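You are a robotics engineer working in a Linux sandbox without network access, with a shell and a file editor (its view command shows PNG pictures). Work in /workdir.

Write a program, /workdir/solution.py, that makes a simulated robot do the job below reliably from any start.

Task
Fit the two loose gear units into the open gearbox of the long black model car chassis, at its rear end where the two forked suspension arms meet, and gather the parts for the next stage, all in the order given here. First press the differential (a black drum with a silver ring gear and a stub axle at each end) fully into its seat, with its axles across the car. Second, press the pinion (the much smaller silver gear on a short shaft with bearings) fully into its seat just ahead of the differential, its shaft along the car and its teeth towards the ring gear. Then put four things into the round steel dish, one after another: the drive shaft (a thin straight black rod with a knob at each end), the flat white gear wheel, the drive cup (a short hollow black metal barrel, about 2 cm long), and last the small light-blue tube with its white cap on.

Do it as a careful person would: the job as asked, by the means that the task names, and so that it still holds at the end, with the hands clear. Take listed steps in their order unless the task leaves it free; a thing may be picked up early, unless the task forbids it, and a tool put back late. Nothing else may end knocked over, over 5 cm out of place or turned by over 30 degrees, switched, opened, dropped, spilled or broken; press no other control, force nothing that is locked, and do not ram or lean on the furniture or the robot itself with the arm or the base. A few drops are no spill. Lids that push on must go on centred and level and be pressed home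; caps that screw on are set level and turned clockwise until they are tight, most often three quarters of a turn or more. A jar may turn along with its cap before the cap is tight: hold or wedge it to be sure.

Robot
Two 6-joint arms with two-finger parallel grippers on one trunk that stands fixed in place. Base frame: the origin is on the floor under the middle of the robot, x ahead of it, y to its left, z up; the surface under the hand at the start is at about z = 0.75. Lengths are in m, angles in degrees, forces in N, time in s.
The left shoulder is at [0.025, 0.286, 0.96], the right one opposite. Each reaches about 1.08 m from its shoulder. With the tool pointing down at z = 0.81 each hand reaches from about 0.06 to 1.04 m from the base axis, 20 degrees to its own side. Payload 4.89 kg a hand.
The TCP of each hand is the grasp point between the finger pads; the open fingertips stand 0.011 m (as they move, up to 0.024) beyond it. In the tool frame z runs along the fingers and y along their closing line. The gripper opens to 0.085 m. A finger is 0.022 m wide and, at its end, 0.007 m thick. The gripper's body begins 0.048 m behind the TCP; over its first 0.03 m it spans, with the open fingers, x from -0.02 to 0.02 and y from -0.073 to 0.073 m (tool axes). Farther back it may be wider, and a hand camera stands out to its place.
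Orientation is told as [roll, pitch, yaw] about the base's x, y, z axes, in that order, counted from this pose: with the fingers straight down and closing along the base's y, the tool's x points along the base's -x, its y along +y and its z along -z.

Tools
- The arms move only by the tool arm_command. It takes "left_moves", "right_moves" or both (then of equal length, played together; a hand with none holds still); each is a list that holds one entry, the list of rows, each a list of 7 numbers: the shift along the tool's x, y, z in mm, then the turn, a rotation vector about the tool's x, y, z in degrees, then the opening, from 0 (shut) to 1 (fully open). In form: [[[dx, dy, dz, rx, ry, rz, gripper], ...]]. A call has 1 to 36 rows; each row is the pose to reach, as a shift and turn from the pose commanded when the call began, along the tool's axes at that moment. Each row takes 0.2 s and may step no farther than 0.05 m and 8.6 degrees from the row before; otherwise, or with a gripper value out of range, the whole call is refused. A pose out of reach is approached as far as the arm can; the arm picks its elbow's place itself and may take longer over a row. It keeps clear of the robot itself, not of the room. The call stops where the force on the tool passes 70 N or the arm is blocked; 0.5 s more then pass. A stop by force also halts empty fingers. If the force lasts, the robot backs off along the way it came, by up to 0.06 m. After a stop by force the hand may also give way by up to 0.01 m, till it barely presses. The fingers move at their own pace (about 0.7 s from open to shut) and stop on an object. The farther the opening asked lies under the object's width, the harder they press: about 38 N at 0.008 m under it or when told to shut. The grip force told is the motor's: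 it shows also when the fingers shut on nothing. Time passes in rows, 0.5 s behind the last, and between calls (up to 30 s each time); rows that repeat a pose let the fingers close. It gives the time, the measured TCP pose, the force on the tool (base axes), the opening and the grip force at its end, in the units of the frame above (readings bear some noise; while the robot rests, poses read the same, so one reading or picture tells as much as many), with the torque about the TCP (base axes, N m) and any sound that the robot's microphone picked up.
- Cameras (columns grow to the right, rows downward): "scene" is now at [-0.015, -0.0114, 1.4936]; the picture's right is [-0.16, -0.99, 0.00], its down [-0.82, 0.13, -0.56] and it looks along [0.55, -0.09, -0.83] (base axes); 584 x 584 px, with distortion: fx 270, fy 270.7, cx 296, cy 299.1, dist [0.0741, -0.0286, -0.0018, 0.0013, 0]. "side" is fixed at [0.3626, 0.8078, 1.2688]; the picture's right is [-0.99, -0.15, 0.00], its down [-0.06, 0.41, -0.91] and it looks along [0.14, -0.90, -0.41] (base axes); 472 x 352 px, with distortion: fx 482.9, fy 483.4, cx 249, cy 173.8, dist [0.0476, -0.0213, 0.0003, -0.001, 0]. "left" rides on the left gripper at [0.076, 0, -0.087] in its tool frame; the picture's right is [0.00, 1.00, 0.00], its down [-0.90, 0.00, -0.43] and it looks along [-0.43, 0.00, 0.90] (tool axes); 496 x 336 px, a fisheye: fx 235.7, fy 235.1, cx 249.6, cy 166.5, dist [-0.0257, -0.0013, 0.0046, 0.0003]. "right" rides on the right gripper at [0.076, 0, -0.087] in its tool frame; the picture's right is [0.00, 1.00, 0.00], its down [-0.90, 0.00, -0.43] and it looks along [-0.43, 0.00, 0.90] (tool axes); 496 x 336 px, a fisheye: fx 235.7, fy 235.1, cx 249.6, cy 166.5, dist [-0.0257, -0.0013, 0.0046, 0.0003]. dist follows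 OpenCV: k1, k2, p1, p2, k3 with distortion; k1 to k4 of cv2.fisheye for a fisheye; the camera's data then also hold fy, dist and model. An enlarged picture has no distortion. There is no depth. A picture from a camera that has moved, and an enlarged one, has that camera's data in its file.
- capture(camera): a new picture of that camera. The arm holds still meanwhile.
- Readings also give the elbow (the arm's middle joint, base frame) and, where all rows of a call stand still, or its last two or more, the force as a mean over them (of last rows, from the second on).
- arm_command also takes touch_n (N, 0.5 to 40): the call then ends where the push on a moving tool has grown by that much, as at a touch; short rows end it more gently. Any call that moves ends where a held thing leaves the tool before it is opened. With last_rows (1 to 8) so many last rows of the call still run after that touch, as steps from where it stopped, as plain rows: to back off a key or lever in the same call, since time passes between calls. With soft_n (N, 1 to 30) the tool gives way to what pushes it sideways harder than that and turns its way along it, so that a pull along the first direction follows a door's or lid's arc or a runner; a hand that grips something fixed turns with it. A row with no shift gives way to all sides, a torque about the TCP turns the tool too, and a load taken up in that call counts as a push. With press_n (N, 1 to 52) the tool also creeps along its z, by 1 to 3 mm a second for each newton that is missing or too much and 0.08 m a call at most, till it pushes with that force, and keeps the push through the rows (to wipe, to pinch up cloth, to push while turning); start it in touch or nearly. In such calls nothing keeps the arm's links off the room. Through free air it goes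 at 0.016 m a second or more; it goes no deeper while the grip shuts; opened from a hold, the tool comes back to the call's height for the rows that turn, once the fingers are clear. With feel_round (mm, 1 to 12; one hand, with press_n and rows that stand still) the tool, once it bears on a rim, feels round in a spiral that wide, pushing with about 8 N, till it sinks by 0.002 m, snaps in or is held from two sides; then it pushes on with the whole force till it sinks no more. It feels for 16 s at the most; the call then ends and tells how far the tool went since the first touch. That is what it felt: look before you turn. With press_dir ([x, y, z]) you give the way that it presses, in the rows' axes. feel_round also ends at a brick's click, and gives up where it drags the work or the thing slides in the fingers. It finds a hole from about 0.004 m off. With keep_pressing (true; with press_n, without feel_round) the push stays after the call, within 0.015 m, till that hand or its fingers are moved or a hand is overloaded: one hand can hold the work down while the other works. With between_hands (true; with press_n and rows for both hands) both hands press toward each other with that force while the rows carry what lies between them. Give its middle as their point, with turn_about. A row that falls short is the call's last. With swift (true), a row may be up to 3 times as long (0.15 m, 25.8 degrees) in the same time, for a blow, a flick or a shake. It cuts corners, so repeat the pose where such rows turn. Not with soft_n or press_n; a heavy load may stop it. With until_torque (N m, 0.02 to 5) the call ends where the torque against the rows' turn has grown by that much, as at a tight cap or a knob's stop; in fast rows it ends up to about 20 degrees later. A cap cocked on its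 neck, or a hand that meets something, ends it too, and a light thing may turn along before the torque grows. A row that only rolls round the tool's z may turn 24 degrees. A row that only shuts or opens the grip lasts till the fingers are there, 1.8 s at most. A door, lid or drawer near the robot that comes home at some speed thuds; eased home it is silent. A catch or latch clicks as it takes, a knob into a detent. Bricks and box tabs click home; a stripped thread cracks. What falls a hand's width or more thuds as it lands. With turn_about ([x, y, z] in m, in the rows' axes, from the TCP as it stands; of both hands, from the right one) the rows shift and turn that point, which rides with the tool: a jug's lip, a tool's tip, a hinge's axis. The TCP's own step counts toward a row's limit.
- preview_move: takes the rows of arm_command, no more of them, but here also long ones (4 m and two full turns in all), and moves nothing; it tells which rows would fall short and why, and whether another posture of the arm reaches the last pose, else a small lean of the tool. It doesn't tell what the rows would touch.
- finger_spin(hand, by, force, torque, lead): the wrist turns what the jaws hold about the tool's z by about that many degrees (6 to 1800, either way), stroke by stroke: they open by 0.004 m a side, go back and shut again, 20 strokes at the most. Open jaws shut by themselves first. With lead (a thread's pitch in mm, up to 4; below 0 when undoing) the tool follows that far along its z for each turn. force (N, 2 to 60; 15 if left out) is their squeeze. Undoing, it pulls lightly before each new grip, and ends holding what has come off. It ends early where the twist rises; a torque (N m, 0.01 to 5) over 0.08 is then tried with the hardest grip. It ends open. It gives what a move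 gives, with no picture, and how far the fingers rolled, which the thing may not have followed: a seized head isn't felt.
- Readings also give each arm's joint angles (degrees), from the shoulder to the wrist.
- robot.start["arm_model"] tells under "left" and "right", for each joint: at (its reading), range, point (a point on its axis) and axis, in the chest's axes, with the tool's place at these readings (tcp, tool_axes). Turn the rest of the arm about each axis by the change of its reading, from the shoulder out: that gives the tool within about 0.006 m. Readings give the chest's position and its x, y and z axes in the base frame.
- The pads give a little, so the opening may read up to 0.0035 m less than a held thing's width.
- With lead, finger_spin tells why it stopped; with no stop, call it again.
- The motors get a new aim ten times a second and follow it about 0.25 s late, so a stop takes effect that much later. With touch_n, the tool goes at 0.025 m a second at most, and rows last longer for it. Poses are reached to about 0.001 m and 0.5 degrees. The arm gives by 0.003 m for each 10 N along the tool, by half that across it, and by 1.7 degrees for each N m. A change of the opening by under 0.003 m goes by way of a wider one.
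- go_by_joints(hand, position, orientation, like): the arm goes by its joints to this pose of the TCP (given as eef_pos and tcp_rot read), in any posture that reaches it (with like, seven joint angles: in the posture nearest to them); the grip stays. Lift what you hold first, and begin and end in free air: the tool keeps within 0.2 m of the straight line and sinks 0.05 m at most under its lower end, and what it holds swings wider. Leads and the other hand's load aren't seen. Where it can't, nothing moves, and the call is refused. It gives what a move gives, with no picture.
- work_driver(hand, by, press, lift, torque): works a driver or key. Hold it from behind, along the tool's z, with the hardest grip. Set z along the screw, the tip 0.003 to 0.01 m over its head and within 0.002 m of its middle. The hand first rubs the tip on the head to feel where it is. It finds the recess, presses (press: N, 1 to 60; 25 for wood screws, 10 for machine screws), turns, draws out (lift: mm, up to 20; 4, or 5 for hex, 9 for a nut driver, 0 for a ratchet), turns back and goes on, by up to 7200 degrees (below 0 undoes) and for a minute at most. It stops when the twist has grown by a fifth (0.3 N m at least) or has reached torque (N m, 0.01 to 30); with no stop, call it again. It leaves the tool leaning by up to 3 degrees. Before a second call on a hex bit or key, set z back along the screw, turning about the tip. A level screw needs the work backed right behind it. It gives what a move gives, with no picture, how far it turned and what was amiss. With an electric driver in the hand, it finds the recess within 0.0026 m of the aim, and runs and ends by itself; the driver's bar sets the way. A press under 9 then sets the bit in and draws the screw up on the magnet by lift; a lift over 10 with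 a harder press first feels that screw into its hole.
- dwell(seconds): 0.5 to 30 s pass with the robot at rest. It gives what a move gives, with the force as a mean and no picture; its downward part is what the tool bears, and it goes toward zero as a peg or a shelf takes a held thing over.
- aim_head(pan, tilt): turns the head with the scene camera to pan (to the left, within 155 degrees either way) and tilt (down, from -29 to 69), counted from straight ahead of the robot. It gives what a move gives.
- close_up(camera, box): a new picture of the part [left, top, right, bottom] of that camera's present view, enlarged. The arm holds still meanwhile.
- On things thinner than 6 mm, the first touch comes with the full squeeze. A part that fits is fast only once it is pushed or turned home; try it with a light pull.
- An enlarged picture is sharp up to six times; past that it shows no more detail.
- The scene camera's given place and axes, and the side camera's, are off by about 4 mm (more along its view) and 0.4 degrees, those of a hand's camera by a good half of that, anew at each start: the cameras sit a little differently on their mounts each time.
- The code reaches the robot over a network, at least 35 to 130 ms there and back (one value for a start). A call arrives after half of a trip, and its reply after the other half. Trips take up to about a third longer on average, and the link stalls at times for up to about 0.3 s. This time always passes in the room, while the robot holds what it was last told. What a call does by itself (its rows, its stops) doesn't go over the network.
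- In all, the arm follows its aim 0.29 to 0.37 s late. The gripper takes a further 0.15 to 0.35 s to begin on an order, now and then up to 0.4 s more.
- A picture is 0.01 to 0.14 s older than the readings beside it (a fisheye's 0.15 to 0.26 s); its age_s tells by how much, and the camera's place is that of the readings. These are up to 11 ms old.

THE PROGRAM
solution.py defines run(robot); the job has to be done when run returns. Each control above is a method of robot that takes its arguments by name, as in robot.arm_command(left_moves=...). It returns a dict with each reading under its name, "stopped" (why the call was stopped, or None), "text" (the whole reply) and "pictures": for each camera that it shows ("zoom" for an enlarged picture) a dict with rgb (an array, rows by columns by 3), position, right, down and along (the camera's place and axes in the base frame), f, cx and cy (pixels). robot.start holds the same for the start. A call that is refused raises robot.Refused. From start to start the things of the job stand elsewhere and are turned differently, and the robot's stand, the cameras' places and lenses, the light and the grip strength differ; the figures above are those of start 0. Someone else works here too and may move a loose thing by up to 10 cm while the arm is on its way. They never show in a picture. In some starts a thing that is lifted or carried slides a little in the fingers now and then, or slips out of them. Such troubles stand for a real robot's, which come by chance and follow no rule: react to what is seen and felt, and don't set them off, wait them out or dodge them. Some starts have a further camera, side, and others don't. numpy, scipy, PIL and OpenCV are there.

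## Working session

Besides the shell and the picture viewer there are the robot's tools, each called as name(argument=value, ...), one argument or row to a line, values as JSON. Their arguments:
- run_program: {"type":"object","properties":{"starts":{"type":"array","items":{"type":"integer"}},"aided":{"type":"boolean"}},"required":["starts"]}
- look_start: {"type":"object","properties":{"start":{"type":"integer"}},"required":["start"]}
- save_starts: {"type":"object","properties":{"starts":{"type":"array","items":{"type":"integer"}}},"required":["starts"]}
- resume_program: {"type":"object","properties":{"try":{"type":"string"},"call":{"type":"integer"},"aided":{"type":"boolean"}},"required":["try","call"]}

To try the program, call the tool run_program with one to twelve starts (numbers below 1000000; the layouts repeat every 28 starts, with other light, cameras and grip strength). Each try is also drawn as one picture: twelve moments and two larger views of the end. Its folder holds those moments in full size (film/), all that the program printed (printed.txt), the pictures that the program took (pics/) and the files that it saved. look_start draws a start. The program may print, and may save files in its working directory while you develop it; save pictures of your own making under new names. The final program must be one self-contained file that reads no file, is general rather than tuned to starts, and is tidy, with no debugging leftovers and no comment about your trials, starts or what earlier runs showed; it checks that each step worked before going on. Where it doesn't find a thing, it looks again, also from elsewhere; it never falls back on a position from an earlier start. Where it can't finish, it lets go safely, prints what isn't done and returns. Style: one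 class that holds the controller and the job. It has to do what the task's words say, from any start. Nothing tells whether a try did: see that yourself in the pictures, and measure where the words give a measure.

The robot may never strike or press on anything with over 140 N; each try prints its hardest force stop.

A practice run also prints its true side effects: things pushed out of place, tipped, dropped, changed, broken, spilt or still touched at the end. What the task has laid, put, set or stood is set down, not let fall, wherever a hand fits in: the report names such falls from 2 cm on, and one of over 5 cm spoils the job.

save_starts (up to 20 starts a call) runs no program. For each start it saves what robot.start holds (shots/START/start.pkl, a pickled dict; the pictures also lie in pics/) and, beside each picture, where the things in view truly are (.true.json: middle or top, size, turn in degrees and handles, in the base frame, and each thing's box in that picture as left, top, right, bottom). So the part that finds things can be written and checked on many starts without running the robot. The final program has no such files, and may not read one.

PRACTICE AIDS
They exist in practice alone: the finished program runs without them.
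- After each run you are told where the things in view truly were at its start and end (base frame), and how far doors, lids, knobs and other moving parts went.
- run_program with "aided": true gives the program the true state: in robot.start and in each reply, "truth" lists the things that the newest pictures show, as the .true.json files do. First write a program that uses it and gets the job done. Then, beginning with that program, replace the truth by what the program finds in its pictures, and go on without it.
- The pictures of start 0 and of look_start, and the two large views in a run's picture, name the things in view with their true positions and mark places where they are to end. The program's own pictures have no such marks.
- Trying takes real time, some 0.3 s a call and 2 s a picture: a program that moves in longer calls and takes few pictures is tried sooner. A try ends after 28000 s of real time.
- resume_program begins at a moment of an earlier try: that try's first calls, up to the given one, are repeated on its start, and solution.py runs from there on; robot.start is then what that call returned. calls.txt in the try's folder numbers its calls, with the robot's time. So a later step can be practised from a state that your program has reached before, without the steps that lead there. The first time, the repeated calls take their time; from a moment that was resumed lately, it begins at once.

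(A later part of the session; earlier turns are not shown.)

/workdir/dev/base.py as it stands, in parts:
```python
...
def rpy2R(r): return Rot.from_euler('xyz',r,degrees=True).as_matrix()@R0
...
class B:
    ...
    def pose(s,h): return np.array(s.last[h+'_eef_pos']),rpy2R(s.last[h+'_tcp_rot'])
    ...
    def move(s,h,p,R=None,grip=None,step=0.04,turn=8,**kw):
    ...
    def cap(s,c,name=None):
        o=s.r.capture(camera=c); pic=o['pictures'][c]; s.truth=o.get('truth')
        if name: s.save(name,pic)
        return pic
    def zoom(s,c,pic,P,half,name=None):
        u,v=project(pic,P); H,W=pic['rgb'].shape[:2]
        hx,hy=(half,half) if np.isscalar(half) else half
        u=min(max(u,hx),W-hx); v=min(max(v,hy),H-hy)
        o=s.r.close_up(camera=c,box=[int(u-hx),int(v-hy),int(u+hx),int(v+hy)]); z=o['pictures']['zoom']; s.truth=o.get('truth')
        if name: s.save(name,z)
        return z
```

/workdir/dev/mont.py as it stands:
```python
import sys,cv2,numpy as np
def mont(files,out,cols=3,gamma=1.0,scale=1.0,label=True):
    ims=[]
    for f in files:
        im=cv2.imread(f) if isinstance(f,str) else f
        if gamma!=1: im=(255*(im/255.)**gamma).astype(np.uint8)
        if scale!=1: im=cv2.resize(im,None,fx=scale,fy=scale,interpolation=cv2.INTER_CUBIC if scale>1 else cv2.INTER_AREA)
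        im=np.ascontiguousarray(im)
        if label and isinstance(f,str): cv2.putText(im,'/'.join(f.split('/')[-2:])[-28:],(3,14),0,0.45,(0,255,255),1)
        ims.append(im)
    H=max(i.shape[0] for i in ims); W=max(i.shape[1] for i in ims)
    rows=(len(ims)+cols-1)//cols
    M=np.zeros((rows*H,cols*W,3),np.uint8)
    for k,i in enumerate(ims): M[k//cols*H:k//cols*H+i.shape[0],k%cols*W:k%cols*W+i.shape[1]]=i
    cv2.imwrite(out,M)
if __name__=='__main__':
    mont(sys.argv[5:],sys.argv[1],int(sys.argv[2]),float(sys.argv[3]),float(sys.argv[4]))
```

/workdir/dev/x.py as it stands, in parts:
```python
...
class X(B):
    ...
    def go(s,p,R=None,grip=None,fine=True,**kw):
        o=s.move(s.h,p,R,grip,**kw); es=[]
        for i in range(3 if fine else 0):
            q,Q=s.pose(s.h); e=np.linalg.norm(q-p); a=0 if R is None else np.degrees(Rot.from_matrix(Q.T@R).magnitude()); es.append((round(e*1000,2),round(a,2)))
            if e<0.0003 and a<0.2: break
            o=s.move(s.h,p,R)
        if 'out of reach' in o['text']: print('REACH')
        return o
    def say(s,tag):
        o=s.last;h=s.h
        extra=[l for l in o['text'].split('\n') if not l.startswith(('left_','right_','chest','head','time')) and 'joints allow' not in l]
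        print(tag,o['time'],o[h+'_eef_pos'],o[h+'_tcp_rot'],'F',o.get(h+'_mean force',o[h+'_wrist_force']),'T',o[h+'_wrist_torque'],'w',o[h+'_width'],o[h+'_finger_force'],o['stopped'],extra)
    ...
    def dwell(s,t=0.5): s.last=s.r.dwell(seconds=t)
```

run_program(
  starts=[1,3,5,22],
  aided=true,
)

```text
start 1: the program ran to its end; ended at 97 s after 73 calls; force stops 0; side effects: none; picture: runs/008_start1/film.png
truly, at the start (base frame, m): model car chassis middle [0.893, -0.221, 0.766], turned -179.0 degrees; drive shaft middle [0.472, -0.268, 0.753], turned -33.0 degrees; steel parts dish middle [0.376, -0.036, 0.76], turned 151.0 degrees; spur gear middle [0.331, -0.192, 0.752], turned 63.0 degrees; drive cup middle [0.804, 0.082, 0.756], turned 47.0 degrees; thread lock tube middle [0.729, 0.188, 0.756], turned 39.0 degrees; small screwdriver middle [0.635, 0.264, 0.758], turned 7.0 degrees; gearbox cover middle [0.738, -0.232, 0.761], turned 176.0 degrees; crown gear middle [0.617, -0.1, 0.765], turned to -0.0 degrees (shut 0.0, open 360.0); differential middle [0.614, -0.1, 0.764], turned 180.0 degrees; hub carrier middle [0.568, -0.514, 0.766], turned -70.0 degrees; 3 mm silver hex key middle [0.612, 0.309, 0.751], turned -10.0 degrees; model rear wing middle [0.74, -0.45, 0.781], turned -6.0 degrees; white cap middle [0.71, 0.211, 0.758], turned 39.0 degrees; pinion shaft middle [0.6, 0.001, 0.756], turned to -0.0 degrees (shut 0.0, open 360.0); hub carrier middle [0.567, -0.561, 0.766], turned -120.0 degrees
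truly, at the end (base frame, m): model car chassis middle [0.893, -0.22, 0.766], turned -179.0 degrees; drive shaft middle [0.472, -0.268, 0.753], turned -33.0 degrees; steel parts dish middle [0.376, -0.036, 0.76], turned 151.0 degrees; spur gear middle [0.331, -0.192, 0.752], turned 63.0 degrees; drive cup middle [0.804, 0.082, 0.756], turned 47.0 degrees; thread lock tube middle [0.729, 0.188, 0.756], turned 39.0 degrees; pinion in its bearings middle [0.893, -0.061, 0.782], turned 180.0 degrees; pinion shaft middle [0.893, -0.06, 0.782], turned to 0.0 degrees (shut 0.0, open 360.0); differential middle [0.893, -0.034, 0.782], turned -179.0 degrees; crown gear middle [0.896, -0.034, 0.782], turned to -2.8 degrees (shut 0.0, open 360.0); left suspension arm middle [0.939, -0.031, 0.777], turned to -0.0 degrees (shut 0.0, open 22.0); right suspension arm middle [0.843, -0.031, 0.779], turned to -0.0 degrees (shut 0.0, open 22.0); black screw middle [0.753, -0.053, 0.752], turned 130.0 degrees; black screw middle [0.75, -0.067, 0.752], turned 176.0 degrees; black screw middle [0.75, -0.089, 0.752], turned 176.0 degrees; black screw middle [0.75, -0.115, 0.752], turned 176.0 degrees
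truly, parts that move: crown gear turns from 0 (shut) to 360 (open) degrees: -0 at the start, -2.8 to 1 on the way, -2.8 at the end; pinion shaft turns from 0 (shut) to 360 (open) degrees: -0 at the start, -0 to -0 on the way, 0 at the end; parts scale tare button slides from 0 (shut) to 2 (open) mm: -0 at the start, -0 to -0 on the way, -0 at the end; right suspension arm turns from 0 (shut) to 22 (open) degrees: -0 at the start, -0 to -0 on the way, -0 at the end; left suspension arm turns from 0 (shut) to 22 (open) degrees: -0 at the start, -0 to -0 on the way, -0 at the end
[]
     a6 {'name': 'model car chassis', 'centre': [0.893, -0.22, 0.766], 'yaw': -179.0, 'tilt': 0}
     a6 {'name': 'differential', 'centre': [0.893, -0.035, 0.782], 'yaw': -179.0, 'tilt': 0}
at 59.2 [0.5998, -0.0061, 0.7773] [0.2, 0.0, 90.2] F [-0.7, 0.8, -0.9] T [0.0, 0.01, 0.01] w 0.0296 0.1 None []
jaws 61.2 [0.6004, -0.006, 0.7766] [-0.3, 0.1, 90.2] F [-0.1, 0.09, -0.03] T [0.02, 0.0, 0.01] w 0.0114 37.4 None []
over 69.7 [0.8936, -0.0653, 0.8284] [0.0, 0.1, 90.7] F [-0.1, -0.5, -0.4] T [-0.01, 0.0, 0.0] w 0.0114 37.2 None []
low 75.1 [0.8921, -0.065, 0.8115] [0.1, 0.1, 90.7] F [0.2, -0.1, -0.1] T [0.01, 0.01, 0.01] w 0.0114 38.2 None []
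touch 78.3 [0.8925, -0.066, 0.8061] [0.1, 0.1, 90.7] F [-0.4, -0.4, 1.7] T [0.02, 0.0, 0.01] w 0.0114 38.1 stopped in row 13 (right hand): the force on the tool changed by as much as was asked; the commanded pose now lies on the row's line, as far along as the tool got ["stopped in row 13 (right hand): the force on the tool changed by as much as was asked; the commanded pose now lies on the row's line, as far along as the tool got"]
     b3 {'name': 'model car chassis', 'centre': [0.893, -0.22, 0.766], 'yaw': -179.0, 'tilt': 0}
     b3 {'name': 'pinion in its bearings', 'centre': [0.892, -0.06, 0.785], 'yaw': -179.0, 'tilt': 0}
jaws 80.7 [0.8919, -0.0665, 0.8063] [0.1, 0.1, 90.8] F [-0.03, -0.02, 0.05] T [0.0, 0.0, -0.01] w 0.0187 0.1 None []
     b5 {'name': 'model car chassis', 'centre': [0.893, -0.22, 0.766], 'yaw': -179.0, 'tilt': 0}
     b5 {'name': 'pinion in its bearings', 'centre': [0.892, -0.061, 0.783], 'yaw': 180.0, 'tilt': 0}
jaws 84.2 [0.8918, -0.06, 0.8417] [-0.1, -0.4, 90.7] F [-0.09, 0.19, -0.02] T [-0.07, 0.02, -0.01] w 0.0001 27.3 None []
press 92.7 [0.8918, -0.0649, 0.8113] [0.0, 0.1, 90.7] F [-1.1, -1.4, 0.8] T [-0.04, 0.0, -0.02] w 0.0001 27.1 stopped in row 19 (right hand): the force on the tool changed by as much as was asked; the commanded pose now lies on the row's line, as far along as the tool got ['heard: snap', "stopped in row 19 (right hand): the force on the tool changed by as much as was asked; the commanded pose now lies on the row's line, as far along as the tool got"]
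jaws 96.8 [0.8922, -0.0665, 0.8421] [-0.1, -0.4, 90.8] F [-0.23, 0.04, 0.02] T [-0.01, 0.03, -0.01] w 0.0607 0.0 None []
     b6 {'name': 'model car chassis', 'centre': [0.893, -0.22, 0.766], 'yaw': -179.0, 'tilt': 0}
     b6 {'name': 'pinion in its bearings', 'centre': [0.893, -0.061, 0.782], 'yaw': 180.0, 'tilt': 0}

start 3: the program ran to its end; ended at 98 s after 73 calls; force stops 0; side effects: none; picture: runs/008_start3/film.png
truly, at the start (base frame, m): model car chassis middle [0.893, -0.221, 0.766], turned -179.0 degrees; drive shaft middle [0.518, -0.308, 0.753], turned 30.0 degrees; steel parts dish middle [0.437, -0.084, 0.76], turned 90.0 degrees; spur gear middle [0.344, -0.269, 0.752], turned -37.0 degrees; drive cup middle [0.804, 0.082, 0.756], turned 47.0 degrees; thread lock tube middle [0.729, 0.188, 0.756], turned 39.0 degrees; white cap middle [0.71, 0.211, 0.758], turned 39.0 degrees; small screwdriver middle [0.635, 0.264, 0.758], turned 7.0 degrees; 3 mm silver hex key middle [0.612, 0.309, 0.751], turned -10.0 degrees; cocktail stick middle [0.773, 0.192, 0.751], turned -18.0 degrees; hub carrier middle [0.568, -0.514, 0.766], turned -70.0 degrees; 2 mm black hex key middle [0.7, 0.025, 0.751], turned -102.0 degrees; art brush middle [0.665, 0.38, 0.755], turned 2.0 degrees; cocktail stick middle [0.835, 0.225, 0.751], turned -59.0 degrees; pinion shaft middle [0.6, 0.001, 0.756], turned to -0.0 degrees (shut 0.0, open 360.0); pinion in its bearings middle [0.6, 0.0, 0.756], turned -180.0 degrees
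truly, at the end (base frame, m): model car chassis middle [0.892, -0.221, 0.766], turned -179.0 degrees; drive shaft middle [0.518, -0.308, 0.753], turned 30.0 degrees; steel parts dish middle [0.437, -0.084, 0.76], turned 90.0 degrees; spur gear middle [0.344, -0.269, 0.752], turned -37.0 degrees; drive cup middle [0.804, 0.082, 0.756], turned 47.0 degrees; thread lock tube middle [0.729, 0.188, 0.756], turned 39.0 degrees; differential middle [0.891, -0.035, 0.782], turned -179.0 degrees; crown gear middle [0.893, -0.035, 0.782], turned to 3.7 degrees (shut 0.0, open 360.0); left suspension arm middle [0.936, -0.031, 0.777], turned to -0.0 degrees (shut 0.0, open 22.0); right suspension arm middle [0.84, -0.031, 0.779], turned to -0.0 degrees (shut 0.0, open 22.0); black screw middle [0.753, -0.053, 0.752], turned 130.0 degrees; black screw middle [0.75, -0.067, 0.752], turned 176.0 degrees; black screw middle [0.75, -0.089, 0.752], turned 176.0 degrees; black screw middle [0.75, -0.115, 0.752], turned 176.0 degrees; pinion in its bearings middle [0.743, -0.03, 0.756], turned -179.0 degrees; pinion shaft middle [0.743, -0.029, 0.756], turned to -0.0 degrees (shut 0.0, open 360.0)
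truly, parts that move: pinion shaft turns from 0 (shut) to 360 (open) degrees: -0 at the start, -0 to -0 on the way, -0 at the end; parts scale tare button slides from 0 (shut) to 2 (open) mm: -0 at the start, -0 to -0 on the way, -0 at the end; crown gear turns from 0 (shut) to 360 (open) degrees: -0 at the start, -0.9 to 3.7 on the way, 3.7 at the end; right suspension arm turns from 0 (shut) to 22 (open) degrees: -0 at the start, -0 to -0 on the way, -0 at the end; left suspension arm turns from 0 (shut) to 22 (open) degrees: -0 at the start, -0 to -0 on the way, -0 at the end
s line, as far along as the tool got ['heard: snap', "stopped in row 27 (right hand): the force on the tool changed by as much as was asked; the commanded pose now lies on the row's line, as far along as the tool got"]
REACH
jaws 48.9 [0.8974, -0.0362, 0.8344] [0.3, -0.5, 1.1] F [-0.02, -0.16, -0.07] T [0.0, -0.02, -0.01] w 0.0603 0.0 None []
     a6 {'name': 'model car chassis', 'centre': [0.892, -0.221, 0.766], 'yaw': -179.0, 'tilt': 0}
     a6 {'name': 'differential', 'centre': [0.892, -0.035, 0.782], 'yaw': -179.0, 'tilt': 0}
at 58.5 [0.6001, -0.0062, 0.7763] [0.0, -0.1, 89.8] F [-0.8, 0.2, 0.3] T [-0.03, 0.03, 0.0] w 0.0306 0.1 None []
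jaws 60.4 [0.6, -0.0062, 0.7763] [0.0, -0.1, 89.8] F [0.08, -0.09, 0.05] T [0.03, -0.03, 0.01] w 0.0113 26.9 None []
over 68.6 [0.8919, -0.0676, 0.8281] [-0.1, -0.1, 90.9] F [0.0, -0.1, -0.2] T [0.02, -0.01, 0.0] w 0.0002 19.6 None []
low 73.9 [0.8931, -0.0671, 0.8117] [0.0, -0.1, 90.9] F [0.6, 0.4, -0.7] T [-0.03, -0.02, -0.01] w 0.0002 19.6 None []
touch 78.0 [0.8903, -0.0689, 0.8051] [0.0, -0.1, 90.9] F [0.3, 0.0, 1.3] T [-0.03, 0.0, 0.0] w 0.0002 19.8 stopped in row 18 (right hand): the force on the tool changed by as much as was asked; the commanded pose now lies on the row's line, as far along as the tool got ["stopped in row 18 (right hand): the force on the tool changed by as much as was asked; the commanded pose now lies on the row's line, as far along as the tool got"]
     b3 {'name': 'model car chassis', 'centre': [0.892, -0.221, 0.766], 'yaw': -179.0, 'tilt': 0}
     b3 {'name': 'pinion in its bearings', 'centre': [0.743, -0.03, 0.756], 'yaw': -179.0, 'tilt': 4}
jaws 80.0 [0.8907, -0.0687, 0.806] [-0.1, -0.2, 90.9] F [0.68, 0.01, 3.46] T [0.06, 0.02, 0.0] w 0.0177 0.1 None []
     b5 {'name': 'model car chassis', 'centre': [0.892, -0.221, 0.766], 'yaw': -179.0, 'tilt': 0}
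     b5 {'name': 'pinion in its bearings', 'centre': [0.743, -0.03, 0.756], 'yaw': -179.0, 'tilt': 4}
jaws 83.4 [0.8916, -0.0631, 0.8406] [0.1, 0.4, 90.9] F [-0.03, 0.12, 0.12] T [-0.02, 0.01, 0.02] w 0.0 21.7 None []
press 93.1 [0.8915, -0.0674, 0.806] [0.0, -0.1, 90.9] F [-0.3, -1.2, 0.3] T [0.01, 0.0, 0.02] w 0.0 21.8 None []
jaws 97.5 [0.8918, -0.0681, 0.8407] [0.0, 0.3, 90.5] F [0.09, -0.02, 0.0] T [-0.02, 0.05, 0.0] w 0.0605 0.1 None []
     b6 {'name': 'model car chassis', 'centre': [0.892, -0.221, 0.766], 'yaw': -179.0, 'tilt': 0}
     b6 {'name': 'pinion in its bearings', 'centre': [0.743, -0.03, 0.756], 'yaw': -179.0, 'tilt': 4}

start 5: the program ran to its end; ended at 89 s after 73 calls; force stops 0; side effects: none; picture: runs/008_start5/film.png
truly, at the start (base frame, m): model car chassis middle [0.893, -0.221, 0.766], turned -179.0 degrees; drive shaft middle [0.519, -0.268, 0.753], turned -166.0 degrees; steel parts dish middle [0.437, 0.041, 0.76], turned 57.0 degrees; spur gear middle [0.341, -0.242, 0.752], turned 33.0 degrees; drive cup middle [0.804, 0.082, 0.756], turned 47.0 degrees; thread lock tube middle [0.729, 0.188, 0.756], turned 39.0 degrees; small screwdriver middle [0.635, 0.264, 0.758], turned 7.0 degrees; model rear wing middle [0.74, -0.45, 0.781], turned -6.0 degrees; gearbox cover middle [0.738, -0.232, 0.761], turned 176.0 degrees; hub carrier middle [0.568, -0.514, 0.766], turned -70.0 degrees; 3 mm silver hex key middle [0.612, 0.309, 0.751], turned -10.0 degrees; crown gear middle [0.617, -0.1, 0.765], turned to -0.0 degrees (shut 0.0, open 360.0); white cap middle [0.71, 0.211, 0.758], turned 39.0 degrees; hub carrier middle [0.567, -0.561, 0.766], turned -120.0 degrees; steel washer middle [0.41, 0.032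, 0.755], turned 57.0 degrees; steel washer middle [0.425, 0.018, 0.755], turned 97.0 degrees
truly, at the end (base frame, m): model car chassis middle [0.892, -0.22, 0.766], turned 180.0 degrees; drive shaft middle [0.519, -0.268, 0.753], turned -166.0 degrees; steel parts dish middle [0.437, 0.041, 0.76], turned 57.0 degrees; spur gear middle [0.341, -0.242, 0.752], turned 33.0 degrees; drive cup middle [0.804, 0.082, 0.756], turned 47.0 degrees; thread lock tube middle [0.729, 0.188, 0.756], turned 39.0 degrees; pinion in its bearings middle [0.894, -0.063, 0.782], turned -179.0 degrees; pinion shaft middle [0.894, -0.062, 0.782], turned to -0.2 degrees (shut 0.0, open 360.0); differential middle [0.892, -0.035, 0.782], turned 180.0 degrees; crown gear middle [0.895, -0.035, 0.782], turned to 0.1 degrees (shut 0.0, open 360.0); right suspension arm middle [0.845, -0.029, 0.779], turned to -0.0 degrees (shut 0.0, open 22.0); left suspension arm middle [0.94, -0.031, 0.777], turned to -0.0 degrees (shut 0.0, open 22.0); black screw middle [0.75, -0.089, 0.752], turned 176.0 degrees; black screw middle [0.75, -0.115, 0.752], turned 176.0 degrees; gearbox cover middle [0.738, -0.232, 0.761], turned 176.0 degrees; 2 mm black hex key middle [0.7, 0.025, 0.751], turned -102.0 degrees
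truly, parts that move: crown gear turns from 0 (shut) to 360 (open) degrees: -0 at the start, -3.1 to 0.1 on the way, 0.1 at the end; parts scale tare button slides from 0 (shut) to 2 (open) mm: -0 at the start, -0 to -0 on the way, -0 at the end; pinion shaft turns from 0 (shut) to 360 (open) degrees: -0 at the start, -0.2 to -0 on the way, -0.2 at the end; right suspension arm turns from 0 (shut) to 22 (open) degrees: -0 at the start, -0 to -0 on the way, -0 at the end; left suspension arm turns from 0 (shut) to 22 (open) degrees: -0 at the start, -0 to -0 on the way, -0 at the end
0] w 0.0603 0.1 None []
     a6 {'name': 'model car chassis', 'centre': [0.892, -0.22, 0.766], 'yaw': 180.0, 'tilt': 0}
     a6 {'name': 'differential', 'centre': [0.892, -0.035, 0.782], 'yaw': 180.0, 'tilt': 0}
at 52.9 [0.5999, -0.0061, 0.7763] [0.1, 0.0, 89.9] F [0.1, 0.1, 0.3] T [0.01, 0.01, 0.0] w 0.0296 0.1 None []
jaws 54.7 [0.5999, -0.0062, 0.7762] [0.1, 0.0, 90.4] F [0.24, 0.03, 0.1] T [-0.04, 0.01, 0.02] w 0.011 42.8 None []
over 63.0 [0.8913, -0.0685, 0.8287] [-0.3, 0.2, 91.0] F [1.0, -0.7, 0.1] T [0.0, -0.02, -0.02] w 0.011 43.2 None []
low 68.0 [0.8923, -0.0693, 0.8115] [-0.3, 0.2, 91.0] F [0.7, -0.1, 0.2] T [0.0, -0.02, 0.02] w 0.011 42.4 None []
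touch 71.5 [0.8923, -0.0692, 0.8063] [-0.3, 0.2, 91.0] F [-0.3, 0.5, 0.9] T [0.02, -0.01, 0.03] w 0.011 42.3 stopped in row 14 (right hand): the force on the tool changed by as much as was asked; the commanded pose now lies on the row's line, as far along as the tool got ["stopped in row 14 (right hand): the force on the tool changed by as much as was asked; the commanded pose now lies on the row's line, as far along as the tool got"]
     b3 {'name': 'model car chassis', 'centre': [0.892, -0.22, 0.766], 'yaw': 180.0, 'tilt': 0}
     b3 {'name': 'pinion in its bearings', 'centre': [0.892, -0.063, 0.786], 'yaw': -179.0, 'tilt': 0}
jaws 73.2 [0.8922, -0.0692, 0.8063] [-0.3, 0.2, 91.0] F [-0.05, -0.16, 0.08] T [-0.02, 0.0, 0.02] w 0.0182 0.1 None []
     b5 {'name': 'model car chassis', 'centre': [0.892, -0.22, 0.766], 'yaw': 180.0, 'tilt': 0}
     b5 {'name': 'pinion in its bearings', 'centre': [0.894, -0.063, 0.782], 'yaw': -178.0, 'tilt': 12}
jaws 76.5 [0.8925, -0.0629, 0.8415] [0.1, -0.3, 90.5] F [0.23, -0.15, 0.01] T [0.04, 0.02, 0.0] w 0.0001 31.8 None []
press 85.2 [0.8922, -0.0688, 0.8113] [0.1, 0.0, 91.1] F [-1.0, 0.9, 1.4] T [0.05, -0.02, 0.0] w 0.0001 31.6 stopped in row 22 (right hand): the force on the tool changed by as much as was asked; the commanded pose now lies on the row's line, as far along as the tool got ["stopped in row 22 (right hand): the force on the tool changed by as much as was asked; the commanded pose now lies on the row's line, as far along as the tool got"]
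jaws 89.3 [0.8919, -0.0705, 0.8406] [0.1, 0.0, 90.6] F [0.06, -0.12, -0.16] T [0.02, -0.03, 0.01] w 0.0597 0.1 None []
     b6 {'name': 'model car chassis', 'centre': [0.892, -0.22, 0.766], 'yaw': 180.0, 'tilt': 0}
     b6 {'name': 'pinion in its bearings', 'centre': [0.894, -0.063, 0.782], 'yaw': -179.0, 'tilt': 11}

start 22: the program ran to its end; ended at 91 s after 73 calls; force stops 0; side effects: none; picture: runs/008_start22/film.png
truly, at the start (base frame, m): model car chassis middle [0.943, -0.171, 0.766], turned -179.0 degrees; drive shaft middle [0.47, -0.136, 0.753], turned -34.0 degrees; steel parts dish middle [0.525, -0.004, 0.76], turned -160.0 degrees; spur gear middle [0.45, -0.262, 0.752], turned 117.0 degrees; drive cup middle [0.854, 0.132, 0.756], turned 47.0 degrees; thread lock tube middle [0.779, 0.238, 0.756], turned 39.0 degrees; small screwdriver middle [0.685, 0.314, 0.758], turned 7.0 degrees; white cap middle [0.76, 0.261, 0.758], turned 39.0 degrees; 3 mm silver hex key middle [0.662, 0.359, 0.751], turned -10.0 degrees; 2 mm black hex key middle [0.75, 0.075, 0.751], turned -102.0 degrees; pinion shaft middle [0.65, 0.051, 0.756], turned to -0.0 degrees (shut 0.0, open 360.0); pinion in its bearings middle [0.65, 0.05, 0.756], turned 180.0 degrees; art brush middle [0.715, 0.43, 0.755], turned 2.0 degrees; crown gear middle [0.667, -0.05, 0.765], turned to -0.0 degrees (shut 0.0, open 360.0); differential middle [0.664, -0.05, 0.764], turned 180.0 degrees; art brush middle [0.7, 0.458, 0.755], turned -1.0 degrees
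truly, at the end (base frame, m): model car chassis middle [0.943, -0.171, 0.766], turned -180.0 degrees; drive shaft middle [0.47, -0.136, 0.753], turned -34.0 degrees; steel parts dish middle [0.525, -0.004, 0.76], turned -160.0 degrees; spur gear middle [0.45, -0.262, 0.752], turned 117.0 degrees; drive cup middle [0.854, 0.132, 0.756], turned 47.0 degrees; thread lock tube middle [0.779, 0.238, 0.756], turned 39.0 degrees; pinion in its bearings middle [0.943, -0.011, 0.782], turned -180.0 degrees; pinion shaft middle [0.943, -0.01, 0.782], turned to -0.6 degrees (shut 0.0, open 360.0); differential middle [0.944, 0.015, 0.782], turned -179.0 degrees; crown gear middle [0.947, 0.015, 0.782], turned to 1.0 degrees (shut 0.0, open 360.0); right suspension arm middle [0.893, 0.019, 0.779], turned to -0.0 degrees (shut 0.0, open 22.0); left suspension arm middle [0.989, 0.019, 0.777], turned to -0.0 degrees (shut 0.0, open 22.0); black screw middle [0.803, -0.003, 0.752], turned 130.0 degrees; black screw middle [0.8, -0.017, 0.752], turned 176.0 degrees; black screw middle [0.8, -0.04, 0.752], turned 176.0 degrees; black screw middle [0.8, -0.065, 0.752], turned 176.0 degrees
truly, parts that move: pinion shaft turns from 0 (shut) to 360 (open) degrees: -0 at the start, -0.7 to -0 on the way, -0.6 at the end; crown gear turns from 0 (shut) to 360 (open) degrees: -0 at the start, -0.3 to 1.7 on the way, 1 at the end; parts scale tare button slides from 0 (shut) to 2 (open) mm: -0 at the start, -0 to -0 on the way, -0 at the end; right suspension arm turns from 0 (shut) to 22 (open) degrees: -0 at the start, -0 to -0 on the way, -0 at the end; left suspension arm turns from 0 (shut) to 22 (open) degrees: -0 at the start, -0 to -0 on the way, -0 at the end
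a6 {'name': 'model car chassis', 'centre': [0.943, -0.171, 0.766], 'yaw': -179.0, 'tilt': 0}
     a6 {'name': 'differential', 'centre': [0.944, 0.015, 0.782], 'yaw': -179.0, 'tilt': 0}
at 55.5 [0.6498, 0.044, 0.7758] [-0.1, 0.4, 89.9] F [-0.3, 0.9, -0.2] T [0.01, 0.0, 0.02] w 0.0305 0.1 None []
jaws 57.2 [0.6498, 0.044, 0.7757] [-0.1, 0.4, 89.9] F [-0.07, -0.04, 0.08] T [0.0, -0.02, -0.01] w 0.0114 29.5 None []
over 65.2 [0.9362, -0.0169, 0.8269] [-17.9, 0.5, 90.8] F [0.6, -0.3, 0.1] T [-0.01, -0.02, 0.03] w 0.0114 29.8 None []
low 70.3 [0.9351, -0.017, 0.8113] [-17.9, 0.5, 90.8] F [-0.1, -0.8, 0.2] T [0.0, 0.02, -0.01] w 0.0114 30.0 None []
touch 72.5 [0.9352, -0.0169, 0.808] [-17.9, 0.4, 90.8] F [-0.3, -0.5, 0.0] T [-0.01, 0.01, 0.02] w 0.0114 29.7 stopped in row 8 (right hand): the force on the tool changed by as much as was asked; the commanded pose now lies on the row's line, as far along as the tool got ["stopped in row 8 (right hand): the force on the tool changed by as much as was asked; the commanded pose now lies on the row's line, as far along as the tool got"]
     b3 {'name': 'model car chassis', 'centre': [0.943, -0.171, 0.766], 'yaw': -179.0, 'tilt': 0}
     b3 {'name': 'pinion in its bearings', 'centre': [0.941, -0.011, 0.789], 'yaw': -179.0, 'tilt': 18}
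jaws 74.2 [0.9343, -0.017, 0.8092] [-17.9, 0.4, 90.8] F [0.41, -0.03, 1.8] T [0.06, 0.02, -0.01] w 0.0185 0.1 None []
     b5 {'name': 'model car chassis', 'centre': [0.943, -0.171, 0.766], 'yaw': -179.0, 'tilt': 0}
     b5 {'name': 'pinion in its bearings', 'centre': [0.943, -0.011, 0.783], 'yaw': -179.0, 'tilt': 0}
jaws 77.4 [0.924, -0.0111, 0.8371] [-17.8, -0.1, 90.8] F [0.12, -0.03, 0.15] T [0.02, 0.0, 0.01] w 0.0 24.9 None []
press 87.0 [0.9335, -0.0169, 0.8097] [-18.5, -0.3, 90.8] F [0.1, -0.2, 1.2] T [-0.01, 0.03, 0.0] w 0.0 23.5 stopped in row 25 (right hand): the force on the tool changed by as much as was asked; the commanded pose now lies on the row's line, as far along as the tool got ['heard: snap', "stopped in row 25 (right hand): the force on the tool changed by as much as was asked; the commanded pose now lies on the row's line, as far along as the tool got"]
jaws 91.2 [0.9336, -0.0172, 0.8396] [-17.6, 0.2, 90.8] F [-0.08, -0.1, -0.04] T [0.0, 0.01, -0.02] w 0.0595 0.0 None []
     b6 {'name': 'model car chassis', 'centre': [0.943, -0.171, 0.766], 'yaw': -180.0, 'tilt': 0}
     b6 {'name': 'pinion in its bearings', 'centre': [0.943, -0.011, 0.782], 'yaw': -180.0, 'tilt': 0}
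```

```bash
cd /workdir; for s in 1 3 5 22; do echo == $s; head -21 runs/008_start$s/printed.txt | sed -e "s/stopped in row[^\[]*//; s/\"stopped in row.*//" | cut -c1-170; done; python3 dev/mont.py v/a.png 4 0.6 0.8 runs/008_start22/{a1,a2,a3,a5,b3,b5,b6}.png runs/008_start5/b6.png
```

```text
== 1
0 -0.0012 0.0012
at 9.5 [0.6021, -0.0996, 0.7815] [0.4, -17.4, -0.5] F [-0.4, -0.5, -0.3] T [0.02, 0.0, -0.01] w 0.0451 0.0 None []
jaws 11.5 [0.6021, -0.0996, 0.7814] [0.4, -17.4, -0.5] F [-0.02, 0.11, -0.02] T [-0.05, 0.01, -0.02] w 0.0239 38.1 None []
     a1 {'name': 'differential', 'centre': [0.614, -0.1, 0.764], 'yaw': 180.0, 'tilt': 17}
up 13.3 [0.6016, -0.1006, 0.8122] [0.0, -16.8, 0.2] F [-0.5, -0.8, -1.0] T [0.0, 0.01, 0.0] w 0.0239 37.6 None []
     a1b {'name': 'differential', 'centre': [0.614, -0.1, 0.795], 'yaw': -180.0, 'tilt': 17}
over 21.3 [0.8845, -0.0355, 0.8275] [0.3, -0.4, 1.0] F [0.2, 0.2, -0.8] T [-0.02, -0.02, 0.0] w 0.0239 37.3 None []
     a2 {'name': 'differential', 'centre': [0.891, -0.035, 0.806], 'yaw': -179.0, 'tilt': 5}
low 26.9 [0.8848, -0.035, 0.8117] [0.3, -0.3, 1.0] F [-0.6, 0.5, 0.0] T [0.03, 0.02, 0.02] w 0.0239 37.2 None []
touch 29.8 [0.8858, -0.0343, 0.8061] [0.3, -0.3, 1.0] F [-1.2, -0.9, 0.3] T [-0.04, -0.01, 0.0] w 0.0239 37.8 [
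     a3 {'name': 'differential', 'centre': [0.893, -0.034, 0.784], 'yaw': -179.0, 'tilt': 5}
jaws 32.0 [0.8858, -0.0343, 0.8061] [0.3, -0.3, 1.0] F [-0.03, -0.1, -0.13] T [0.0, 0.02, -0.03] w 0.032 0.1 None []
     a5 {'name': 'model car chassis', 'centre': [0.893, -0.221, 0.766], 'yaw': -179.0, 'tilt': 0}
     a5 {'name': 'differential', 'centre': [0.893, -0.034, 0.783], 'yaw': -179.0, 'tilt': 0}
jaws 35.8 [0.8914, -0.0355, 0.8428] [-0.1, 0.1, 0.5] F [0.21, 0.09, -0.17] T [0.0, 0.01, -0.02] w 0.0 30.8 None []
REACH
press 46.0 [0.8978, -0.0362, 0.8224] [0.2, -0.4, 0.7] F [0.6, -0.4, 1.6] T [-0.01, -0.02, 0.01] w 0.0 31.1 ['heard: snap', 
REACH
jaws 49.1 [0.897, -0.0363, 0.826] [0.2, -0.3, 0.7] F [-0.08, -0.06, -0.03] T [-0.01, 0.0, 0.01] w 0.0609 0.0 None []
     a6 {'name': 'model car chassis', 'centre': [0.893, -0.22, 0.766], 'yaw': -179.0, 'tilt': 0}
     a6 {'name': 'differential', 'centre': [0.893, -0.035, 0.782], 'yaw': -179.0, 'tilt': 0}
== 3
0 -0.0022 -0.0012
at 9.3 [0.6009, -0.1002, 0.783] [0.0, -16.8, 0.0] F [0.6, 0.7, -0.2] T [-0.02, 0.0, 0.02] w 0.0453 0.0 None []
jaws 11.4 [0.6009, -0.1002, 0.7828] [0.0, -16.8, 0.0] F [0.06, -0.23, 0.12] T [0.03, 0.0, -0.01] w 0.024 27.3 None []
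     a1 {'name': 'differential', 'centre': [0.614, -0.1, 0.764], 'yaw': -180.0, 'tilt': 17}
up 12.9 [0.6015, -0.1006, 0.8118] [-0.2, -17.3, 0.1] F [-0.5, 0.1, -0.2] T [-0.01, 0.0, 0.0] w 0.024 26.9 None []
     a1b {'name': 'differential', 'centre': [0.615, -0.101, 0.793], 'yaw': -180.0, 'tilt': 18}
over 20.6 [0.8837, -0.0345, 0.8277] [0.2, -0.2, 1.0] F [-0.4, 0.8, -0.5] T [0.04, 0.01, 0.01] w 0.024 26.7 None []
     a2 {'name': 'differential', 'centre': [0.891, -0.034, 0.805], 'yaw': -179.0, 'tilt': 1}
low 26.1 [0.8834, -0.0347, 0.8121] [0.2, -0.2, 0.9] F [0.4, 0.0, -1.1] T [-0.01, 0.04, -0.01] w 0.024 26.5 None []
touch 29.7 [0.8837, -0.0352, 0.8059] [0.2, -0.2, 0.9] F [0.3, 0.0, 0.6] T [0.03, 0.03, -0.01] w 0.024 26.7 [
     a3 {'name': 'differential', 'centre': [0.891, -0.035, 0.783], 'yaw': -179.0, 'tilt': 2}
jaws 31.8 [0.8837, -0.0351, 0.8059] [0.2, -0.2, 0.9] F [-0.15, -0.04, 0.0] T [-0.01, -0.02, 0.0] w 0.0321 0.1 None []
     a5 {'name': 'model car chassis', 'centre': [0.892, -0.221, 0.766], 'yaw': -179.0, 'tilt': 0}
     a5 {'name': 'differential', 'centre': [0.891, -0.035, 0.783], 'yaw': -179.0, 'tilt': 0}
jaws 35.5 [0.8925, -0.0354, 0.8412] [-0.2, -0.1, 0.5] F [-0.29, 0.0, 0.14] T [-0.03, 0.03, -0.02] w 0.0 21.1 None []
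REACH
press 45.3 [0.8978, -0.0348, 0.8225] [0.2, -0.4, 1.1] F [1.1, 0.2, 1.7] T [0.02, -0.03, -0.01] w 0.0 21.2 ['heard: snap', 
REACH
jaws 48.9 [0.8974, -0.0362, 0.8344] [0.3, -0.5, 1.1] F [-0.02, -0.16, -0.07] T [0.0, -0.02, -0.01] w 0.0603 0.0 None []
     a6 {'name': 'model car chassis', 'centre': [0.892, -0.221, 0.766], 'yaw': -179.0, 'tilt': 0}
     a6 {'name': 'differential', 'centre': [0.892, -0.035, 0.782], 'yaw': -179.0, 'tilt': 0}
== 5
0 0.0012 -0.0022
at 8.9 [0.6012, -0.1005, 0.7819] [0.0, -17.3, -0.3] F [-0.4, 0.5, -0.3] T [0.0, -0.01, -0.02] w 0.0453 0.0 None []
jaws 10.7 [0.6012, -0.1006, 0.7819] [0.0, -17.3, -0.3] F [0.13, -0.08, 0.19] T [-0.01, -0.01, 0.01] w 0.0238 42.5 None []
     a1 {'name': 'differential', 'centre': [0.614, -0.101, 0.764], 'yaw': 180.0, 'tilt': 17}
up 12.3 [0.6011, -0.0988, 0.811] [0.0, -16.8, 0.2] F [0.5, 0.7, -0.2] T [-0.02, -0.02, 0.01] w 0.0238 43.0 None []
     a1b {'name': 'differential', 'centre': [0.614, -0.099, 0.793], 'yaw': -180.0, 'tilt': 17}
over 19.5 [0.8871, -0.035, 0.828] [0.0, 0.2, 0.6] F [1.3, 0.5, -1.1] T [-0.01, -0.03, 0.02] w 0.0238 42.6 None []
     a2 {'name': 'differential', 'centre': [0.894, -0.035, 0.807], 'yaw': -179.0, 'tilt': 1}
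low 24.6 [0.8874, -0.0343, 0.8138] [0.1, -0.7, 0.6] F [-6.3, -0.7, 20.5] T [0.01, -0.18, 0.0] w 0.0238 42.9 None []
touch 25.7 [0.8876, -0.0349, 0.8139] [0.2, -0.3, 0.6] F [-1.5, 0.7, 2.1] T [0.02, 0.02, 0.02] w 0.0238 42.7 [
     a3 {'name': 'differential', 'centre': [0.895, -0.035, 0.795], 'yaw': -180.0, 'tilt': 13}
jaws 27.5 [0.8866, -0.0358, 0.8131] [0.2, 0.2, 0.5] F [-0.09, 0.02, 0.55] T [-0.01, -0.04, 0.0] w 0.0318 0.0 None []
     a5 {'name': 'model car chassis', 'centre': [0.892, -0.22, 0.766], 'yaw': 180.0, 'tilt': 0}
     a5 {'name': 'differential', 'centre': [0.892, -0.035, 0.782], 'yaw': 180.0, 'tilt': 2}
jaws 30.7 [0.8925, -0.0347, 0.8412] [-0.2, -0.1, 1.0] F [-0.01, -0.09, -0.06] T [0.01, -0.01, 0.0] w 0.0 34.8 None []
REACH
press 40.2 [0.8982, -0.0354, 0.8218] [0.1, -0.5, 0.6] F [-0.8, 0.1, 1.5] T [-0.03, -0.02, 0.0] w 0.0 32.6 [
REACH
jaws 43.5 [0.8972, -0.0363, 0.8346] [0.1, -0.6, 0.6] F [0.01, 0.17, 0.08] T [0.02, 0.05, 0.0] w 0.0603 0.1 None []
     a6 {'name': 'model car chassis', 'centre': [0.892, -0.22, 0.766], 'yaw': 180.0, 'tilt': 0}
     a6 {'name': 'differential', 'centre': [0.892, -0.035, 0.782], 'yaw': 180.0, 'tilt': 0}
== 22
18 0 0
at 9.2 [0.6453, -0.0504, 0.7789] [0.1, -34.9, 0.0] F [0.7, -0.9, 0.3] T [-0.03, -0.02, -0.05] w 0.0453 0.0 None []
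jaws 11.0 [0.6453, -0.0504, 0.7788] [0.1, -34.9, 0.0] F [-0.02, 0.16, 0.18] T [0.0, 0.01, 0.04] w 0.024 30.3 None []
     a1 {'name': 'differential', 'centre': [0.664, -0.05, 0.764], 'yaw': -180.0, 'tilt': 17}
up 12.6 [0.6431, -0.0506, 0.8076] [0.1, -34.8, 0.0] F [-0.9, 0.5, 0.1] T [0.01, 0.01, 0.0] w 0.024 29.8 None []
     a1b {'name': 'differential', 'centre': [0.662, -0.051, 0.793], 'yaw': -180.0, 'tilt': 17}
over 19.9 [0.9284, 0.0151, 0.827] [0.4, -17.9, 0.4] F [-0.2, -0.6, -0.3] T [0.02, 0.0, 0.01] w 0.024 29.5 None []
     a2 {'name': 'differential', 'centre': [0.942, 0.015, 0.807], 'yaw': -179.0, 'tilt': 0}
low 25.0 [0.9286, 0.0152, 0.8104] [0.4, -17.9, 0.4] F [-0.6, 0.9, -0.6] T [-0.01, -0.02, 0.02] w 0.024 29.6 None []
touch 27.2 [0.9284, 0.0152, 0.808] [0.4, -17.9, 0.4] F [-1.0, -0.5, 0.7] T [0.0, 0.05, -0.03] w 0.024 29.9 [
     a3 {'name': 'differential', 'centre': [0.942, 0.015, 0.788], 'yaw': -179.0, 'tilt': 0}
jaws 29.0 [0.9284, 0.0152, 0.808] [0.4, -17.9, 0.4] F [-0.16, 0.15, -0.08] T [0.01, -0.02, 0.0] w 0.0318 0.1 None []
     a5 {'name': 'model car chassis', 'centre': [0.943, -0.171, 0.766], 'yaw': -179.0, 'tilt': 0}
     a5 {'name': 'differential', 'centre': [0.943, 0.015, 0.783], 'yaw': -179.0, 'tilt': 0}
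jaws 32.2 [0.9234, 0.0148, 0.8391] [-0.1, -17.9, 0.6] F [0.11, 0.06, -0.01] T [0.01, 0.01, 0.01] w 0.0 24.0 None []
press 41.9 [0.9431, 0.0154, 0.8212] [-0.1, -18.2, 0.6] F [-0.3, 1.0, 2.7] T [-0.03, -0.01, -0.02] w 0.0 19.8 ['heard: snap', 
jaws 46.2 [0.9423, 0.0149, 0.851] [-0.1, -18.2, 0.6] F [0.12, 0.21, 0.11] T [0.03, 0.0, -0.01] w 0.0601 0.1 None []
     a6 {'name': 'model car chassis', 'centre': [0.943, -0.171, 0.766], 'yaw': -179.0, 'tilt': 0}
     a6 {'name': 'differential', 'centre': [0.944, 0.015, 0.782], 'yaw': -179.0, 'tilt': 0}
at 55.5 [0.6498, 0.044, 0.7758] [-0.1, 0.4, 89.9] F [-0.3, 0.9, -0.2] T [0.01, 0.0, 0.02] w 0.0305 0.1 None []
jaws 57.2 [0.6498, 0.044, 0.7757] [-0.1, 0.4, 89.9] F [-0.07, -0.04, 0.08] T [0.0, -0.02, -0.01] w 0.0114 29.5 None []
```

View /workdir/v/a.png

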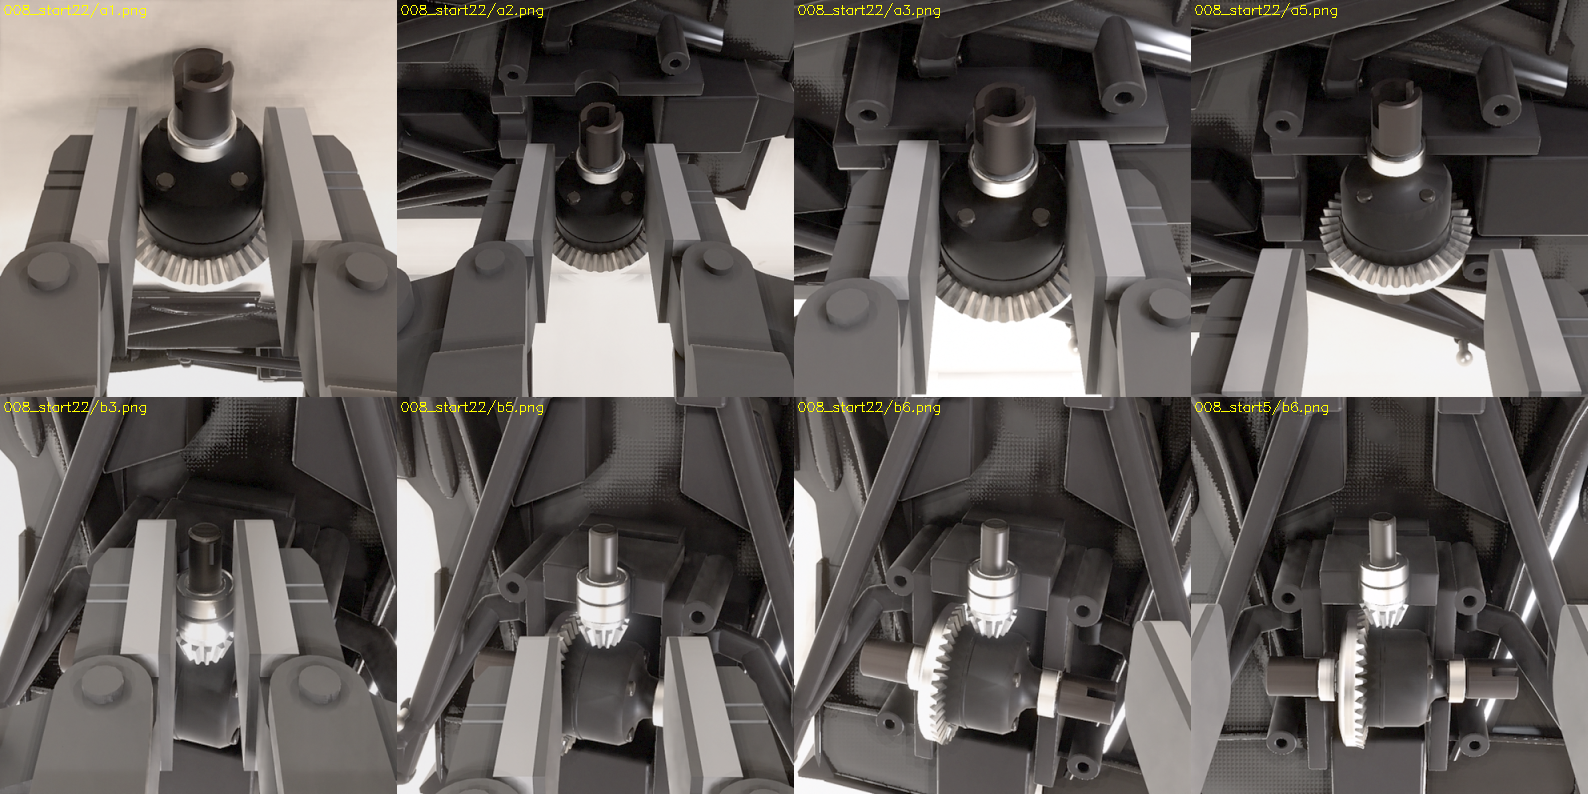

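```bash
cd /workdir; cat > dev/e7.py <<'E'
def run(robot):
    b=X(robot)
    T={t['name']:t for t in robot.start['truth']}
    b.move('left',[0.45,0.55,1.0]); b.move('right',[0.45,-0.58,1.0])
    o=robot.aim_head(pan=-5,tilt=50); b.dwell()
    p=b.cap('scene','head')
    k=0
    for x in(0.38,0.8):
        for y in(-0.4,-0.07,0.26):
            b.zoom('scene',p,[x,y,0.75],72 if x<0.5 else 58,f'head{k}'); k+=1
    json.dump(b.truth,open('head.json','w'))
    cup=np.array(T['drive cup']['centre'])
    def shot(name,P,rad):
        b.dwell(); h=b.h
        pp,R=b.pose(h); q=dict(robot.start['pictures'][h]); a=np.arctan2(0.4305,0.9026)
        q.update(position=pp+R@[0.0757,0,-0.087],right=R@[0,1,0],down=R@[-np.cos(a),0,-np.sin(a)],along=R@[-np.sin(a),0,np.cos(a)])
        b.zoom(h,q,P,max(41,min(165,int(235*np.arctan(rad/np.linalg.norm(q['position']-P))))),name)
        json.dump(b.truth,open(name+'.json','w'))
    for h,L in(('right',[('diff',cup+[-0.19,-0.182,0.008],0.045),('pinion',cup+[-0.204,-0.082,0],0.025),('shaft','drive shaft',0.045),('dish','steel parts dish',0.07)]),('left',[('gear','spur gear',0.025),('cup','drive cup',0.025),('tube','thread lock tube',0.05)])):
        b.h=h
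        for nm,P,rad in L:
            key=P if isinstance(P,str) else None
            if key: P=np.array(T[key]['centre'])
            o=b.go(P+[0.03,0,0.12],rpy2R([0,0,0]),fine=False); b.say(nm)
            shot(nm+'_w',P,0.13)
            if key:
                Q=np.array([t for t in b.truth if t['name']==key][0]['centre'])
                if np.linalg.norm(Q-P)>0.002: print('MOVED',key,P,Q)
                P=Q
            b.go(P+[0.0,0,0.065],rpy2R([0,0,20]),fine=False)
            shot(nm+'_t',P,rad)
            if key:
                Q=np.array([t for t in b.truth if t['name']==key][0]['centre'])
                if np.linalg.norm(Q-P)>0.002: print('MOVED2',key,P,Q)
        b.go(np.array([0.45,-0.58 if h=='right' else 0.55,1.0]),rpy2R([0,0,0]),fine=False)
    o=robot.close_up(camera='left',box=[100.5,100,200,150]); print(list(o),o['text'],{k:(v if k!='rgb' else v.shape) for k,v in o['pictures']['zoom'].items()})
    print(' '*1500)
E
cat dev/base.py dev/x.py dev/e7.py > solution.py
```

```text
(no output)
```

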